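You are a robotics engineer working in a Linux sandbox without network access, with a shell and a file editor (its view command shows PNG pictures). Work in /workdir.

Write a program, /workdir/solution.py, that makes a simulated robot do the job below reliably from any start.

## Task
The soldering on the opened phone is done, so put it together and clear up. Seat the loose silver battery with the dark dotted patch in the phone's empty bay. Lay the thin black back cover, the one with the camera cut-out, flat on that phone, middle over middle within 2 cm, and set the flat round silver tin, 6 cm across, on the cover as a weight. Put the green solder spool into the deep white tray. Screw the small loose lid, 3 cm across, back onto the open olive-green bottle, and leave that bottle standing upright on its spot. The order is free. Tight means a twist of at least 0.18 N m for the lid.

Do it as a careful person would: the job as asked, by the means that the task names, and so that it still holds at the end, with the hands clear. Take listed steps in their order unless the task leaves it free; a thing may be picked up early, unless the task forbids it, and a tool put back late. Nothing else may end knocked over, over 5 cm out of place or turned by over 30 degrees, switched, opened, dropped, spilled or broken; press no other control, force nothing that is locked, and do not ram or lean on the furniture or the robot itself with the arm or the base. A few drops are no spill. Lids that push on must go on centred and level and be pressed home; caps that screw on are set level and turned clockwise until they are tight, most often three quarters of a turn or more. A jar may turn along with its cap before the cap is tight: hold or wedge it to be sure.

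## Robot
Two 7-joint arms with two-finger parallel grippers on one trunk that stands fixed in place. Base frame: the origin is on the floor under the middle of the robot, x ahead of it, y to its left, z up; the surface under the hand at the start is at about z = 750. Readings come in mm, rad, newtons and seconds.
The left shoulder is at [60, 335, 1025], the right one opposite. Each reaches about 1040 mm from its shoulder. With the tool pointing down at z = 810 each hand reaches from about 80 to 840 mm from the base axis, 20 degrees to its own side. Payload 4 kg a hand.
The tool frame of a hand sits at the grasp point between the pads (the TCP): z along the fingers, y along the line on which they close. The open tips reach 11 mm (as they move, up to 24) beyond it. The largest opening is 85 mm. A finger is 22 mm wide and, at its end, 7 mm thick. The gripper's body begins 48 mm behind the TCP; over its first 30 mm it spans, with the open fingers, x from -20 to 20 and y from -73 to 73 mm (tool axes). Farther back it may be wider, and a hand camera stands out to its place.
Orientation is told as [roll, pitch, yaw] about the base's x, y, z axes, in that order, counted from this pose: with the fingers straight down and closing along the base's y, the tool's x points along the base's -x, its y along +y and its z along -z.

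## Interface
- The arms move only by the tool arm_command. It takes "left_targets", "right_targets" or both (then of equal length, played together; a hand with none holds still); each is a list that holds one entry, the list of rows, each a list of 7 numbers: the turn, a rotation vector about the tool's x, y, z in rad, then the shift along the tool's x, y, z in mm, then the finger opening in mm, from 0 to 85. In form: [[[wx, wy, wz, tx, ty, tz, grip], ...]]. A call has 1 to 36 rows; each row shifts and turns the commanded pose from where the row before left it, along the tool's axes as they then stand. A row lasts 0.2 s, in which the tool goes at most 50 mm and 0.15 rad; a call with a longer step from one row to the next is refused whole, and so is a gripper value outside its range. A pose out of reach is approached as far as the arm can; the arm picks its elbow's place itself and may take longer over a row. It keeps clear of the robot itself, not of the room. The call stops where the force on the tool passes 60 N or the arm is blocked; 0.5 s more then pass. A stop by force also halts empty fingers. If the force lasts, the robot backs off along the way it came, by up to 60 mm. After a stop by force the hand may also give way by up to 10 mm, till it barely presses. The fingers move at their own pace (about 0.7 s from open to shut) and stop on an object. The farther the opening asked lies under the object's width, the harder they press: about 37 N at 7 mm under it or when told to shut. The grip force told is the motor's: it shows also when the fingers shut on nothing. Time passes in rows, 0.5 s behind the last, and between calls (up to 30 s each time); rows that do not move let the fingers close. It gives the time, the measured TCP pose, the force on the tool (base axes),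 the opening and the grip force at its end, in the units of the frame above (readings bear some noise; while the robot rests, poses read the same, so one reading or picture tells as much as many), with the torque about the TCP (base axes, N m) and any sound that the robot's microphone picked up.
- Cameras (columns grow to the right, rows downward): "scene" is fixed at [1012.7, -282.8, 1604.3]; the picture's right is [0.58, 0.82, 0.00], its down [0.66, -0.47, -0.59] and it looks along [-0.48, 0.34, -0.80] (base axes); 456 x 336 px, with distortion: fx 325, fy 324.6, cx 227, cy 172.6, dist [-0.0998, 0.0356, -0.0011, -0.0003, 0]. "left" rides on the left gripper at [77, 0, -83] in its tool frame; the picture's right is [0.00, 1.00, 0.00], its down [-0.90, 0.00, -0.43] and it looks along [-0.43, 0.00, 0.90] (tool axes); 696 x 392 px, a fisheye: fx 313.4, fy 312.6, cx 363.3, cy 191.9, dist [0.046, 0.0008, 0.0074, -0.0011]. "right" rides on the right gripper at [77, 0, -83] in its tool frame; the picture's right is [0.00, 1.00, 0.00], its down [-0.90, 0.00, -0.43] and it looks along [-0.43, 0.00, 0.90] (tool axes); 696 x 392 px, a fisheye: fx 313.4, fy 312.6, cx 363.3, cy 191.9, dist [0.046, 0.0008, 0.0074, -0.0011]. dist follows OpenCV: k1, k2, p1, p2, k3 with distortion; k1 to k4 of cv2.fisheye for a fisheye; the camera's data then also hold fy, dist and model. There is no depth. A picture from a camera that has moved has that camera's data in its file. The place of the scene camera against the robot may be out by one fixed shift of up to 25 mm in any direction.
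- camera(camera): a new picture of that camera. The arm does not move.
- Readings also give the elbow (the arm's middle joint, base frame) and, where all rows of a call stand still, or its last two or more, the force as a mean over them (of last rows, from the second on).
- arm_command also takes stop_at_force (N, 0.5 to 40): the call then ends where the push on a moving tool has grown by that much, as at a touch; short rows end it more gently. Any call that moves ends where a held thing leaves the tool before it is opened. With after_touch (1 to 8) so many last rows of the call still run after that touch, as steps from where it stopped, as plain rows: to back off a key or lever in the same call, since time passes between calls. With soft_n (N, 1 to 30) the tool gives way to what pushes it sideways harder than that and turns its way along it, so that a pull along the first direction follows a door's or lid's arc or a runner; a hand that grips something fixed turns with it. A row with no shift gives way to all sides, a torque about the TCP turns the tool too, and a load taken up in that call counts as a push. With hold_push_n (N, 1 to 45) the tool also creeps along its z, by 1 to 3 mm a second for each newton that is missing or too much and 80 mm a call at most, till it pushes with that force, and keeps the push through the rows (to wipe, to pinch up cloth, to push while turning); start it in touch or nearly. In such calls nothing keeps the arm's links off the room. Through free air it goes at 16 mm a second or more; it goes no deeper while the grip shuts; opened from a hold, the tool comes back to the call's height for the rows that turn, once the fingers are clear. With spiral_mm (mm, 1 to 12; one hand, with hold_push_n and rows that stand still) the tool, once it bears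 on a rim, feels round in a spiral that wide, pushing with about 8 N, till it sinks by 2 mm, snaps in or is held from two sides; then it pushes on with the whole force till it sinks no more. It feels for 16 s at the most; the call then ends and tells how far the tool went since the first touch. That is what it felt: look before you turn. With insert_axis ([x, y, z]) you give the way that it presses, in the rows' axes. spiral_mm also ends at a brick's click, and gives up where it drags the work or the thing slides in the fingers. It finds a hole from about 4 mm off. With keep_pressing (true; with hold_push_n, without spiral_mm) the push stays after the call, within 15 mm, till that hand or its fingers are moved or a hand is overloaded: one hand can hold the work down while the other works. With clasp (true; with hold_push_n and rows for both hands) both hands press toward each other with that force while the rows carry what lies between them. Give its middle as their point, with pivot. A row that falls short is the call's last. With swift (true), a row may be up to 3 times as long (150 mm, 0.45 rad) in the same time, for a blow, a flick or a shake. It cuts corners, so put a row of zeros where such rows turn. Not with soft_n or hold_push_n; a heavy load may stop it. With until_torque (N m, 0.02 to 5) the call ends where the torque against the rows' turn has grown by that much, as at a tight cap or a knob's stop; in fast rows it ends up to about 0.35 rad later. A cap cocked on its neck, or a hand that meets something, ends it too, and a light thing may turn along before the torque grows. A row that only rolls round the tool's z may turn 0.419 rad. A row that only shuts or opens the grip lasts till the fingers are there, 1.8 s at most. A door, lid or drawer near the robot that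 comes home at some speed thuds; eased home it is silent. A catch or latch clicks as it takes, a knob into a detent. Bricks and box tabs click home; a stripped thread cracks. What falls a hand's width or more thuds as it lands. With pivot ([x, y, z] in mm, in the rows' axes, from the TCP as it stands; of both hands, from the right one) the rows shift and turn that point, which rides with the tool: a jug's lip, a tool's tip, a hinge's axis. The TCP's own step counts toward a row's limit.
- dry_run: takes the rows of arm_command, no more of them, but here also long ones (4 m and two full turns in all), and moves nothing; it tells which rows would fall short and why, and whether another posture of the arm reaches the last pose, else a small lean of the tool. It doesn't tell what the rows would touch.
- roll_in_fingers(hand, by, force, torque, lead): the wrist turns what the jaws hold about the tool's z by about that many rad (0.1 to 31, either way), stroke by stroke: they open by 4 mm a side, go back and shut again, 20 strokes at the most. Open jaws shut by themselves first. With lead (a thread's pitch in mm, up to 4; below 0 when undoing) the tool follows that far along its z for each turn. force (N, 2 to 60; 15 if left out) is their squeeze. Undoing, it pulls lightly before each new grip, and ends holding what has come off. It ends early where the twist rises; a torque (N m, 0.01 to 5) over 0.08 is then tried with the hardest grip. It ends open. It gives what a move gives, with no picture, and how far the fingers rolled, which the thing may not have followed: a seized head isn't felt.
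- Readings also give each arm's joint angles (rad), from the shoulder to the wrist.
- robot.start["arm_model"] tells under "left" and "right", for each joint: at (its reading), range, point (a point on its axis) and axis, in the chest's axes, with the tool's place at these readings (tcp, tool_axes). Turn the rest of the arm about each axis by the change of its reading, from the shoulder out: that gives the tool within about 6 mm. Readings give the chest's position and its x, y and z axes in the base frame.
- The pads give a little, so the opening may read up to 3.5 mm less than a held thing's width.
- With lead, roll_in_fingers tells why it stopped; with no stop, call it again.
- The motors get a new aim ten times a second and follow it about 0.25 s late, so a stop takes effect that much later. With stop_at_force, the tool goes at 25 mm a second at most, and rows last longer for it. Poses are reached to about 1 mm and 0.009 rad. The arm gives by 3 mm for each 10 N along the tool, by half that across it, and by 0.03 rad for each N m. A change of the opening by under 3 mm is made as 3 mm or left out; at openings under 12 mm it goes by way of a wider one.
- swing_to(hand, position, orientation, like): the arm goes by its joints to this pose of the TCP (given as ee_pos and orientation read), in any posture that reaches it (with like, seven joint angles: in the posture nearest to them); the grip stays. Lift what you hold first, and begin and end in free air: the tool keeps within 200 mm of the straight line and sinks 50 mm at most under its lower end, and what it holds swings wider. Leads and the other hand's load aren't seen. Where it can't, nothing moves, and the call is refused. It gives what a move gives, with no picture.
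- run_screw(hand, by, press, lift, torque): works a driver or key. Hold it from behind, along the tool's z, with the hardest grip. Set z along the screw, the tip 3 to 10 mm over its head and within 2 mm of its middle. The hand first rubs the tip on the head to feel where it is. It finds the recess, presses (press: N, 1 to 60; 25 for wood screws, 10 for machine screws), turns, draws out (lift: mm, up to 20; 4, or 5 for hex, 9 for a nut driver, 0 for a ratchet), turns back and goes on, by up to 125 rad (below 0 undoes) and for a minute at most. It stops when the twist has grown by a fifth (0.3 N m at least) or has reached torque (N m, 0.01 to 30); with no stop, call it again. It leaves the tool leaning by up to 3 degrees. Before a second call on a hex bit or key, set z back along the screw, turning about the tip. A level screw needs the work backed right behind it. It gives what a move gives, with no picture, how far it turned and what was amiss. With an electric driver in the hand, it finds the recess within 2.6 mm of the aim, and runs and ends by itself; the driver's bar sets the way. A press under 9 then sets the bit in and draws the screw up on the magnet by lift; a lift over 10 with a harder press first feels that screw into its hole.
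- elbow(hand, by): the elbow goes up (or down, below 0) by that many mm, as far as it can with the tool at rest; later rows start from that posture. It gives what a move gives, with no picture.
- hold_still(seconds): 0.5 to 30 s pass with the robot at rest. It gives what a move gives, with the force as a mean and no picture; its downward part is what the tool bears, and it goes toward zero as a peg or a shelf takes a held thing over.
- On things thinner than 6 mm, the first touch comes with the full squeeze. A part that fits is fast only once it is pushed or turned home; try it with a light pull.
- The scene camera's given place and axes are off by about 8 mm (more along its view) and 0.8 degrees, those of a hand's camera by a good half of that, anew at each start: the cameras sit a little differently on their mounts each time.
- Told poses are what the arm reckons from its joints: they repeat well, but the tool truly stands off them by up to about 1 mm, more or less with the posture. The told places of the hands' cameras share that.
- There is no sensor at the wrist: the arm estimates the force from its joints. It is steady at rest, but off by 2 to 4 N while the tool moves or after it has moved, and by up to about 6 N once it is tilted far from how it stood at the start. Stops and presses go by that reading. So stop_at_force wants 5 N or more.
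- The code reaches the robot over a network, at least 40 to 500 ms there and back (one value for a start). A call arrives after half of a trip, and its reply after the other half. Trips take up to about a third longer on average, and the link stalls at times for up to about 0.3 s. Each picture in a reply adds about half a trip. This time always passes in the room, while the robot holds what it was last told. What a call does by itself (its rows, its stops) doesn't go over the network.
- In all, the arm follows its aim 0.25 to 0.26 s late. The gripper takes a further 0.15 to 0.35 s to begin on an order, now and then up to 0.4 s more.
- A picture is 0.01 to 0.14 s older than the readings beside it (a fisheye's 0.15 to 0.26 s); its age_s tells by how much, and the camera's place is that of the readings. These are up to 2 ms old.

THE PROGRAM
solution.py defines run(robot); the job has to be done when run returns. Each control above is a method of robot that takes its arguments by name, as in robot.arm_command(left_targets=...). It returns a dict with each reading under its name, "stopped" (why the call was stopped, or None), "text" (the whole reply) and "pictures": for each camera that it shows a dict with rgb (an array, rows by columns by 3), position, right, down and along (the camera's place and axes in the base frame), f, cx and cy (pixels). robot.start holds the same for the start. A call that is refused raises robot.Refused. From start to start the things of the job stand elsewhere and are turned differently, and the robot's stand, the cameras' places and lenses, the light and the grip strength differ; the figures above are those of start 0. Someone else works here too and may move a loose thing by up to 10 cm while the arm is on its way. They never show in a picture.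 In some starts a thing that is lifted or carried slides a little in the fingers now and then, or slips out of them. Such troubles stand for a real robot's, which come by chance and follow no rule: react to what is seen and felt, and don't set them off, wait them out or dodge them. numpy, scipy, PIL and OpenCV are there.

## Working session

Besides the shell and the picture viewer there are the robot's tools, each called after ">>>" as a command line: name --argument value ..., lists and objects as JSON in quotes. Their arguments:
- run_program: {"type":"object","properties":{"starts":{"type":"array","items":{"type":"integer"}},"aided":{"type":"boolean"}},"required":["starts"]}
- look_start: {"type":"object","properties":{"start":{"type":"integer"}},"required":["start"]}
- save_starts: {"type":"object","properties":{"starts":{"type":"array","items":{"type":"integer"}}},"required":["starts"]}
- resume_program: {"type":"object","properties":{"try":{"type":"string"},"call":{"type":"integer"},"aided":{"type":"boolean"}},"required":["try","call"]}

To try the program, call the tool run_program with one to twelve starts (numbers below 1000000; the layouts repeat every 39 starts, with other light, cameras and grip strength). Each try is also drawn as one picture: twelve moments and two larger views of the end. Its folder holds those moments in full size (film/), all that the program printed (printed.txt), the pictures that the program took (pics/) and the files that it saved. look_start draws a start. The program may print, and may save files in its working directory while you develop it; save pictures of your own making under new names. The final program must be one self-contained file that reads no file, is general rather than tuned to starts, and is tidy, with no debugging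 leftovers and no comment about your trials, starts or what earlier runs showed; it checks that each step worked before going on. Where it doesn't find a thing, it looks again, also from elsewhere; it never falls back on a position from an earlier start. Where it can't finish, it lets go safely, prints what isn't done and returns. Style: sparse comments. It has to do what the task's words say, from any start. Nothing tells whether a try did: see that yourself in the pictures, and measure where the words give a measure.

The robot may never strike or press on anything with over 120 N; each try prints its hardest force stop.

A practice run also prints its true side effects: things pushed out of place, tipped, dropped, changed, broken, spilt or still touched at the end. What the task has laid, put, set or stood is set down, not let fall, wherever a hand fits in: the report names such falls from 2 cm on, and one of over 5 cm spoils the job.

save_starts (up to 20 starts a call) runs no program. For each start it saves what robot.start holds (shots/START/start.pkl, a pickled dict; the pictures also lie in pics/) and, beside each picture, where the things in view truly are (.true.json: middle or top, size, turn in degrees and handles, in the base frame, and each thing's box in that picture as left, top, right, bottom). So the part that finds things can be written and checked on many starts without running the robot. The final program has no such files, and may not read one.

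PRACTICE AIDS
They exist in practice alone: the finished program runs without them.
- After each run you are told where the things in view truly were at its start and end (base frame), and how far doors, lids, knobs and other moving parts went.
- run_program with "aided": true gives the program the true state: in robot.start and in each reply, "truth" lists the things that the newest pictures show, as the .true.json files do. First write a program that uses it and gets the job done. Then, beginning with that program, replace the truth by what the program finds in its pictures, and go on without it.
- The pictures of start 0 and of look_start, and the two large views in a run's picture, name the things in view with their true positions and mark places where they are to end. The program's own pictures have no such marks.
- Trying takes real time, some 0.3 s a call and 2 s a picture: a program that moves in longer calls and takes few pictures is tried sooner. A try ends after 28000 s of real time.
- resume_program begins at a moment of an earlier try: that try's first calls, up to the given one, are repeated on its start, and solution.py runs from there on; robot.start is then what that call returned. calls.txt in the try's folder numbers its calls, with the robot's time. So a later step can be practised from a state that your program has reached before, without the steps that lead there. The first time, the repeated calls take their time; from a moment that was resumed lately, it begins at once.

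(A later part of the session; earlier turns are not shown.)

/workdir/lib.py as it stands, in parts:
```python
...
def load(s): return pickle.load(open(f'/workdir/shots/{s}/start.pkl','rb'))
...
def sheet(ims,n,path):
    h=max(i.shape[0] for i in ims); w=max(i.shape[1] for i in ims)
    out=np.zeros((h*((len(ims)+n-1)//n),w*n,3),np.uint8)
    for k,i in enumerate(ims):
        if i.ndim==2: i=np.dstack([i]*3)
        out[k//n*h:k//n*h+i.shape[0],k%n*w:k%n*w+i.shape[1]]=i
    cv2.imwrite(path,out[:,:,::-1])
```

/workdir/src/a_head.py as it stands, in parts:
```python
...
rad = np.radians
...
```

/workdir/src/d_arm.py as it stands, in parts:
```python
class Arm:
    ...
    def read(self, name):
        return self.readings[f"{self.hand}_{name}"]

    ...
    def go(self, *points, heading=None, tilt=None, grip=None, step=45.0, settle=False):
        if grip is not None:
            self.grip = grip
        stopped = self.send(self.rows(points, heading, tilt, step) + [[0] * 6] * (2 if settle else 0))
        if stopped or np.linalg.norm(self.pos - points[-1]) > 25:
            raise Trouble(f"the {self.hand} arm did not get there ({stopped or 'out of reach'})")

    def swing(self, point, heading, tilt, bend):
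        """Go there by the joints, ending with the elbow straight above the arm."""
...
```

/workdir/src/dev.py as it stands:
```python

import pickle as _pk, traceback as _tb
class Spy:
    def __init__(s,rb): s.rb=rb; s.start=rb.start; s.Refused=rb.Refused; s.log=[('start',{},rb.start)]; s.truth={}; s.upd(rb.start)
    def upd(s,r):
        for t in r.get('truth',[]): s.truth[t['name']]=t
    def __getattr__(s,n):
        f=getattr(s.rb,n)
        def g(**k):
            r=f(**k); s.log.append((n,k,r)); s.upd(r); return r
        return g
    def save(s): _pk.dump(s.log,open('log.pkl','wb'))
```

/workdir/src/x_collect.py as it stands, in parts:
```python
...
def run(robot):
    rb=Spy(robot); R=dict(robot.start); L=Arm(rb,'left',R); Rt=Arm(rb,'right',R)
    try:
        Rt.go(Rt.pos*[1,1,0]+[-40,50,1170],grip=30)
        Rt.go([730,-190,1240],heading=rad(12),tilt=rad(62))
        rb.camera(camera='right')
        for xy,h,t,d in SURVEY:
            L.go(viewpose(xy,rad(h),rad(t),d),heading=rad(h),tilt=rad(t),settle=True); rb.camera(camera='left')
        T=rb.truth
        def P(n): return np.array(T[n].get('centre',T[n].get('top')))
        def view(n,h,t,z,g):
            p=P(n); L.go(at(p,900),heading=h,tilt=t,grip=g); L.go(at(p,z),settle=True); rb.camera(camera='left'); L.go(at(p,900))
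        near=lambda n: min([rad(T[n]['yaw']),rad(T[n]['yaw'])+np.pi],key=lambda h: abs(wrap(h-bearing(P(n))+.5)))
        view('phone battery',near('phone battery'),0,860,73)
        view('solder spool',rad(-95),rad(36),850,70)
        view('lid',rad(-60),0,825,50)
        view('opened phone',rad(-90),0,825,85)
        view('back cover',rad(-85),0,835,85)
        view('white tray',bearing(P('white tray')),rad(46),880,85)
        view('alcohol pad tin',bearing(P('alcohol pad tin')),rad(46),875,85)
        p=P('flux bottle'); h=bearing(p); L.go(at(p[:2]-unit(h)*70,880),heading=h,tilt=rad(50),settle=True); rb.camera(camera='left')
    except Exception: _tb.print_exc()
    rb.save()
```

>>> run_program --starts '[6,9,27]' --aided true

```text
start 6: the program ran to its end; ended at 75 s after 46 calls; force stops 0; side effects: none; picture: runs/015_start6/film.png
truly, at the start (base frame, mm): phone battery middle [599.0, 254.0, 754.0], turned -175.0 degrees; phone battery bay top [392.0, 48.0, 756.0], turned 85.0 degrees; back cover middle [550.0, 103.0, 765.0], turned -85.0 degrees; opened phone middle [390.0, 30.0, 757.0], turned 85.0 degrees; alcohol pad tin middle [893.0, 342.0, 757.0], turned 2.0 degrees; solder spool middle [489.0, 284.0, 765.0], turned -93.0 degrees; white tray top [785.0, -75.0, 753.0], turned 67.0 degrees; flux bottle middle [875.0, 223.0, 791.0], turned 73.0 degrees; lamp head middle [471.0, -230.0, 1115.0], turned to -0.0 degrees (shut 0.0, open 50.0); mouse wheel middle [454.0, 376.0, 777.0], turned to -0.0 degrees (shut 0.0, open 360.0); secondary mouse button middle [455.0, 359.0, 771.0], turned to -0.0 degrees (shut 0.0, open 2.0); primary mouse button middle [456.0, 393.0, 771.0], turned to -0.0 degrees (shut 0.0, open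 2.0); job sheet middle [514.0, 390.0, 752.0], its own corners [[455.0, 455.0, 750.0], [435.0, 352.0, 752.0], [572.0, 324.0, 752.0], [593.0, 427.0, 752.0]], 100% lying open; mouse pad middle [506.0, 315.0, 751.0], turned -90.0 degrees; computer mouse middle [426.0, 376.0, 771.0], turned -91.0 degrees; connector bracket middle [433.0, 254.0, 753.0], turned -140.0 degrees
truly, at the end (base frame, mm): phone battery middle [599.0, 254.0, 754.0], turned -175.0 degrees; back cover middle [550.0, 103.0, 765.0], turned -85.0 degrees; opened phone middle [390.0, 30.0, 757.0], turned 85.0 degrees; alcohol pad tin middle [893.0, 342.0, 757.0], turned 2.0 degrees; solder spool middle [489.0, 284.0, 765.0], turned -93.0 degrees; white tray top [785.0, -75.0, 753.0], turned 67.0 degrees; flux bottle middle [875.0, 223.0, 791.0], turned 73.0 degrees; cleaning sponge middle [800.0, 250.0, 761.0]; toothbrush middle [805.0, 390.0, 758.0], turned -86.0 degrees; lid middle [1000.0, 150.0, 860.0], turned -90.0 degrees; needle cap middle [1011.0, 297.0, 798.0], turned -90.0 degrees; alcohol bottle middle [1000.0, 150.0, 806.0], turned -90.0 degrees; needle bottle middle [1000.0, 280.0, 774.0], turned -90.0 degrees; desolder wick reel middle [643.0, 100.0, 766.0], turned -80.0 degrees; board holder middle [615.0, 124.0, 764.0], turned -90.0 degrees; small plastic cup middle [1000.0, 50.0, 770.0], turned -90.0 degrees
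truly, parts that move: lamp head turns from 0 (shut) to 50 (open) degrees: -0 at the start, -0 to -0 on the way, -0 at the end; mouse wheel turns from 0 (shut) to 360 (open) degrees: -0 at the start, -0 to -0 on the way, -0 at the end; secondary mouse button turns from 0 (shut) to 2 (open) degrees: -0 at the start, -0 to -0 on the way, -0 at the end; primary mouse button turns from 0 (shut) to 2 (open) degrees: -0 at the start, -0 to -0 on the way, -0 at the end; holder jaw slides from 0 (shut) to 35 (open) mm: -0 at the start, -0 to -0 on the way, -0 at the end; tweezers leg turns from 0 (shut) to 4 (open) degrees: -0 at the start, -0 to -0 on the way, -0 at the end; heating plate switch slides from 0 (shut) to 8 (open) mm: -0 at the start, -0 to -0 on the way, -0 at the end; camera screw turns from 0 (shut) to 1080 (open) degrees: 0 at the start, 0 to 0 on the way, 0 at the end

start 9: the program ran to its end; ended at 5 s after 2 calls; force stops 0; side effects: none; picture: runs/015_start9/film.png
truly, at the start (base frame, mm): phone battery middle [600.0, 180.0, 754.0], turned -90.0 degrees; phone battery bay top [424.0, -105.0, 755.0], turned -90.0 degrees; back cover middle [550.0, 3.0, 765.0], turned -85.0 degrees; opened phone middle [424.0, -87.0, 756.0], turned -90.0 degrees; alcohol pad tin middle [840.0, -54.0, 757.0], turned 91.0 degrees; solder spool middle [515.0, 178.0, 765.0], turned -117.0 degrees; white tray top [729.0, -233.0, 753.0], turned -90.0 degrees; flux bottle middle [881.0, -132.0, 791.0], turned 18.0 degrees; lamp head middle [471.0, -330.0, 1115.0], turned to -0.0 degrees (shut 0.0, open 50.0); gooseneck lamp middle [511.0, -381.0, 947.0], turned -90.0 degrees; crumpled tissue middle [554.0, -172.0, 763.0]; fan rotor middle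 [543.0, -308.0, 782.0], turned to 0.0 degrees (shut 0.0, open 360.0); precision screwdriver middle [459.0, -233.0, 762.0], turned 15.0 degrees; tweezers leg middle [478.0, -225.0, 755.0], turned to -0.0 degrees (shut 0.0, open 4.0); tweezers middle [470.0, -228.0, 755.0], turned -130.0 degrees; opening pick middle [501.0, -154.0, 753.0], turned -123.0 degrees
truly, at the end (base frame, mm): phone battery middle [600.0, 180.0, 754.0], turned -90.0 degrees; phone battery bay top [424.0, -105.0, 755.0], turned -90.0 degrees; back cover middle [550.0, 3.0, 765.0], turned -85.0 degrees; opened phone middle [424.0, -87.0, 756.0], turned -90.0 degrees; alcohol pad tin middle [840.0, -54.0, 757.0], turned 91.0 degrees; solder spool middle [515.0, 178.0, 765.0], turned -117.0 degrees; white tray top [729.0, -233.0, 753.0], turned -90.0 degrees; flux bottle middle [881.0, -132.0, 791.0], turned 18.0 degrees; lamp head middle [471.0, -330.0, 1115.0], turned to -0.0 degrees (shut 0.0, open 50.0); lid middle [410.0, 50.0, 758.0], turned -90.0 degrees; secondary mouse button middle [455.0, 259.0, 771.0], turned to -0.0 degrees (shut 0.0, open 2.0); mouse pad middle [506.0, 215.0, 751.0], turned -90.0 degrees; computer mouse middle [426.0, 276.0, 771.0], turned -91.0 degrees; primary mouse button middle [456.0, 293.0, 771.0], turned to -0.0 degrees (shut 0.0, open 2.0); sim card holder middle [498.0, 15.0, 755.0], turned -85.0 degrees; phone case middle [512.0, 6.0, 758.0], turned -85.0 degrees
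truly, parts that move: lamp head turns from 0 (shut) to 50 (open) degrees: -0 at the start, -0 to -0 on the way, -0 at the end; fan rotor turns from 0 (shut) to 360 (open) degrees: 0 at the start, 0 to 0 on the way, 0 at the end; tweezers leg turns from 0 (shut) to 4 (open) degrees: -0 at the start, -0 to -0 on the way, -0 at the end; secondary mouse button turns from 0 (shut) to 2 (open) degrees: -0 at the start, -0 to -0 on the way, -0 at the end; mouse wheel turns from 0 (shut) to 360 (open) degrees: -0 at the start, -0 to -0 on the way, -0 at the end; primary mouse button turns from 0 (shut) to 2 (open) degrees: -0 at the start, -0 to -0 on the way, -0 at the end
Traceback (most recent call last):
  File "solution.py", line 163, in run
    Rt.go([730,-190,1240],heading=rad(12),tilt=rad(62))
    ~~~~~^^^^^^^^^^^^^^^^^^^^^^^^^^^^^^^^^^^^^^^^^^^^^^
  File "solution.py", line 126, in go
    raise Trouble(f"the {self.hand} arm did not get there ({stopped or 'out of reach'})")
<run_path>.Trouble: the right arm did not get there (out of reach)

start 27: the program ran to its end; ended at 67 s after 45 calls; force stops 0; side effects: none; picture: runs/015_start27/film.png
truly, at the start (base frame, mm): phone battery middle [633.0, 170.0, 754.0], turned -14.0 degrees; phone battery bay top [474.0, -105.0, 755.0], turned -90.0 degrees; back cover middle [600.0, 4.0, 765.0], turned -85.0 degrees; opened phone middle [474.0, -86.0, 756.0], turned -90.0 degrees; alcohol pad tin middle [934.0, 200.0, 757.0], turned 109.0 degrees; solder spool middle [522.0, 155.0, 765.0], turned 85.0 degrees; white tray top [834.0, -180.0, 753.0], turned 177.0 degrees; flux bottle middle [831.0, -38.0, 791.0], turned 8.0 degrees; lamp head middle [521.0, -330.0, 1115.0], turned to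 -0.0 degrees (shut 0.0, open 50.0); gooseneck lamp middle [561.0, -380.0, 947.0], turned -90.0 degrees; secondary mouse button middle [505.0, 259.0, 771.0], turned to -0.0 degrees (shut 0.0, open 2.0); computer mouse middle [475.0, 277.0, 771.0], turned -91.0 degrees; precision screwdriver middle [509.0, -233.0, 762.0], turned 15.0 degrees; primary mouse button middle [506.0, 293.0, 771.0], turned to -0.0 degrees (shut 0.0, open 2.0); tweezers middle [520.0, -227.0, 755.0], turned -130.0 degrees; tweezers leg middle [528.0, -225.0, 755.0], turned to -0.0 degrees (shut 0.0, open 4.0)
truly, at the end (base frame, mm): phone battery middle [633.0, 170.0, 754.0], turned -14.0 degrees; phone battery bay top [474.0, -105.0, 755.0], turned -90.0 degrees; back cover middle [600.0, 4.0, 765.0], turned -85.0 degrees; opened phone middle [474.0, -86.0, 756.0], turned -90.0 degrees; alcohol pad tin middle [934.0, 200.0, 757.0], turned 109.0 degrees; solder spool middle [522.0, 155.0, 765.0], turned 85.0 degrees; white tray top [834.0, -180.0, 753.0], turned 177.0 degrees; flux bottle middle [831.0, -38.0, 791.0], turned 8.0 degrees; desolder wick reel middle [692.0, 0.0, 766.0], turned -80.0 degrees; board holder middle [665.0, 24.0, 764.0], turned -90.0 degrees; sim card middle [669.0, -54.0, 753.0], turned -98.0 degrees; rosin pot middle [679.0, -82.0, 758.0], turned -90.0 degrees; cap of the black glue tube middle [686.0, -159.0, 770.0], turned 26.0 degrees; cleaning sponge middle [850.0, 150.0, 761.0]; white tray middle [834.0, -180.0, 766.0], turned 177.0 degrees; phone case middle [562.0, 7.0, 758.0], turned -84.0 degrees
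truly, parts that move: lamp head turns from 0 (shut) to 50 (open) degrees: -0 at the start, -0 to -0 on the way, -0 at the end; secondary mouse button turns from 0 (shut) to 2 (open) degrees: -0 at the start, -0 to -0 on the way, -0 at the end; primary mouse button turns from 0 (shut) to 2 (open) degrees: -0 at the start, -0 to -0 on the way, -0 at the end; tweezers leg turns from 0 (shut) to 4 (open) degrees: -0 at the start, -0 to -0 on the way, -0 at the end; mouse wheel turns from 0 (shut) to 360 (open) degrees: -0 at the start, -0 to -0 on the way, -0 at the end; holder jaw slides from 0 (shut) to 35 (open) mm: -0 at the start, -0 to -0 on the way, -0 at the end; heating plate switch slides from 0 (shut) to 8 (open) mm: -0 at the start, -0 to -0 on the way, -0 at the end; heat dial turns from 0 (shut) to 180 (open) degrees: 0 at the start, 0 to 0 on the way, 0 at the end
```

```bash
cd /workdir && python3 -c "
import pickle,numpy as np
from lib import *
for n,k,r in pickle.load(open('runs/015_start9/log.pkl','rb')):
    print(n,len(k.get('right_targets',[[]])[0]),r['t'],r['right_ee_pos'],r['right_orientation'],r['right_joint angles'],r['right_elbow'],r.get('stopped'))
print(r['text'][-400:])
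for s in range(39):
    r=load(s); print(s,r['right_ee_pos'],np.round(r['right_joint angles'],2),r['right_elbow'],'|',r['left_ee_pos'],np.round(r['left_joint angles'][6],2)) if s%2 else 0
"
```

```text
start 0 0.0 [509.8, -188.2, 1035.2] [0.0, 0.001, 0.0] [-0.19, 0.527, -0.831, 1.365, 0.384, 1.415, 2.512] [262.2, -377.0, 1391.0] None
arm_command 4 2.1 [470.3, -138.7, 1169.4] [0.002, -0.001, 0.0] [-0.017, 0.454, -0.852, 1.016, 0.346, 1.798, 2.442] [240.1, -341.1, 1405.1] None
arm_command 26 5.1 [515.8, -147.8, 1184.1] [0.008, 0.19, -0.53] [0.161, 0.616, -0.391, 0.6, 0.063, 2.054, 2.143] [298.8, -297.2, 1370.1] None
61, 0.616, -0.391, 0.6, 0.063, 2.054, 2.143]
right_elbow: [298.8, -297.2, 1370.1]
right hand out of reach, approached as far as the arm can: row 5 (row 5: joint 6 at its end (1 is at the shoulder); short by 3.0 mm and 0.035 rad)
right joints allow a turn about the tool's z of: [5.236, -0.873]
chest position: [-0.2, 0.1, 1024.8]
chest axes: [[1.0, 0.0, 0.0001], [0.0, 1.0, 0.0], [-0.0001, 0.0, 1.0]]
1 [523.6, -145.6, 1015.1] [-0.    0.56 -0.66  1.31  0.34  1.38  2.49] [282.1, -338.1, 1382.1] | [484.6, 245.6, 1060.9] 2.64
3 [450.9, -90.2, 1084.8] [ 0.3   0.38 -0.38  1.29  0.14  1.5   2.47] [208.9, -290.0, 1416.0] | [459.9, 289.1, 1103.4] 2.68
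5 [450.2, -90.0, 1100.6] [ 0.34  0.37 -0.33  1.24  0.12  1.55  2.49] [204.1, -285.0, 1418.1] | [459.2, 290.9, 1101.8] 2.62
7 [446.7, -107.8, 1098.5] [ 0.24  0.35 -0.42  1.29  0.14  1.53  2.5 ] [200.0, -302.1, 1420.8] | [480.7, 252.8, 1048.5] 2.83
9 [509.8, -188.2, 1035.2] [-0.19  0.53 -0.83  1.36  0.38  1.42  2.51] [262.2, -377.0, 1391.0] | [441.2, 127.7, 1083.2] 2.48
11 [518.6, -162.1, 1028.9] [-0.07  0.54 -0.72  1.32  0.35  1.41  2.51] [272.1, -351.7, 1388.0] | [462.1, 286.0, 1085.0] 2.71
13 [444.9, -116.0, 1052.9] [ 0.1   0.38 -0.6   1.44  0.22  1.39  2.44] [213.0, -320.9, 1417.0] | [421.0, 186.2, 1103.2] 2.59
15 [444.4, -118.9, 1091.1] [ 0.13  0.35 -0.55  1.34  0.18  1.5   2.48] [201.1, -316.9, 1420.9] | [436.6, 323.9, 1100.1] 2.69
17 [553.4, -222.6, 1021.5] [-0.3   0.68 -1.01  1.27  0.56  1.48  2.5 ] [306.1, -416.0, 1354.7] | [494.3, 303.3, 1014.7] 2.41
19 [435.8, -147.2, 1074.3] [-0.08  0.34 -0.76  1.45  0.24  1.44  2.46] [196.0, -347.9, 1422.9] | [466.7, 278.0, 1091.9] 2.91
21 [442.0, -126.5, 1085.2] [ 0.12  0.34 -0.54  1.37  0.17  1.48  2.49] [196.0, -319.7, 1423.0] | [476.8, 260.4, 1062.6] 2.82
23 [445.2, -113.5, 1105.6] [ 0.22  0.34 -0.44  1.28  0.14  1.54  2.51] [195.9, -305.8, 1422.2] | [455.8, 352.4, 1037.6] -2.66
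25 [432.6, -155.7, 1029.8] [-0.11  0.36 -0.76  1.58  0.25  1.3   2.46] [200.9, -353.0, 1419.9] | [504.5, 306.1, 1062.5] 2.53
27 [425.7, -174.1, 1112.2] [-0.19  0.29 -0.82  1.4   0.21  1.54  2.53] [170.9, -359.0, 1430.1] | [420.1, 187.1, 1116.7] 2.67
29 [473.1, -267.3, 1012.4] [-0.62  0.6  -1.27  1.59  0.58  1.38  2.44] [241.0, -473.0, 1377.0] | [489.3, 237.2, 1032.3] 2.63
31 [439.8, -132.1, 1109.4] [ 0.1   0.32 -0.55  1.32  0.17  1.55  2.51] [190.2, -322.9, 1424.9] | [492.3, 228.3, 1017.5] 2.58
33 [411.8, -204.1, 1119.3] [-0.52  0.32 -1.2   1.44  0.3   1.58  2.48] [167.0, -402.1, 1425.1] | [425.8, 173.3, 1109.5] 2.62
35 [374.5, -36.2, 1082.0] [ 0.71  0.29 -0.05  1.4   0.01  1.45  2.38] [153.0, -257.0, 1428.0] | [394.2, 237.9, 1113.7] 2.24
37 [519.4, -159.8, 1033.8] [-0.09  0.56 -0.77  1.3   0.38  1.43  2.48] [277.0, -356.2, 1384.8] | [442.1, 315.5, 1095.6] 3.02
```

```bash
cd /workdir/src && python3 - <<'E'
s=open('x_collect.py').read()
s=s.replace("""        Rt.go(Rt.pos*[1,1,0]+[-40,50,1170],grip=30)
        Rt.go([730,-190,1240],heading=rad(12),tilt=rad(62))
""","""        Rt.go(Rt.pos+[0,60,20],grip=30)
        Rt.swing([730,-190,1240],rad(12),rad(62),0.3)
""")
open('x_collect.py','w').write(s)
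E
cat a_head.py d_arm.py dev.py x_collect.py > ../solution.py; cd ..; python3 -c "
import pickle
from lib import *
L=pickle.load(open('runs/015_start6/log.pkl','rb'))
ims=[list(r['pictures'].values())[0]['rgb'] for n,k,r in L if n=='camera']
sheet([cv2.resize(i,None,fx=.72,fy=.72,interpolation=cv2.INTER_AREA) for i in ims],3,'v/a.png')"
```

```text
(no output)
```

View /workdir/v/a.png

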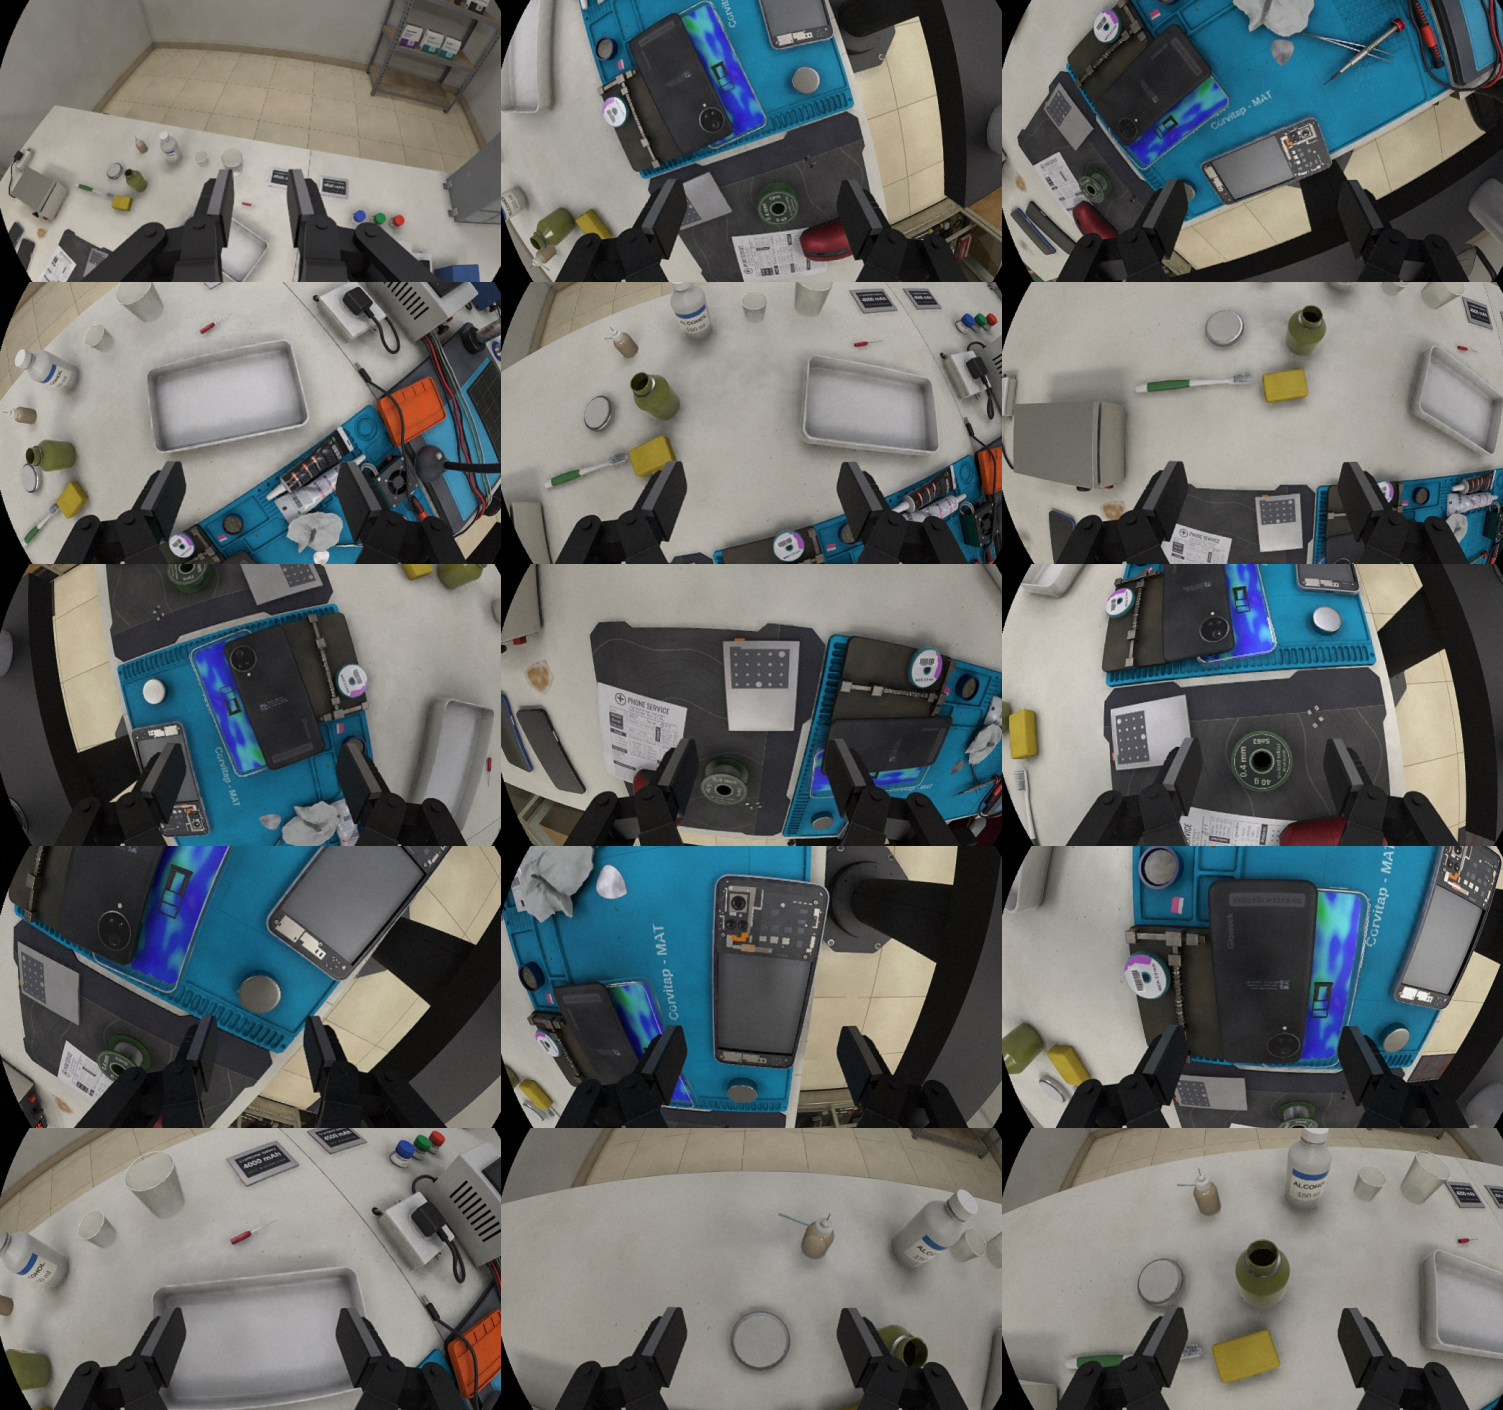

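```bash
cd /workdir/src && sed -i 's/^SURVEY=.*/SURVEY=[((510,220),-140,15,290),((450,-10),-45,3,280),((760,-120),-35,32,330),((850,80),-15,42,330),((790,280),0,30,330),((540,140),65,22,290)]/' x_collect.py && cat a_head.py d_arm.py dev.py x_collect.py > ../solution.py
```

```text
(no output)
```

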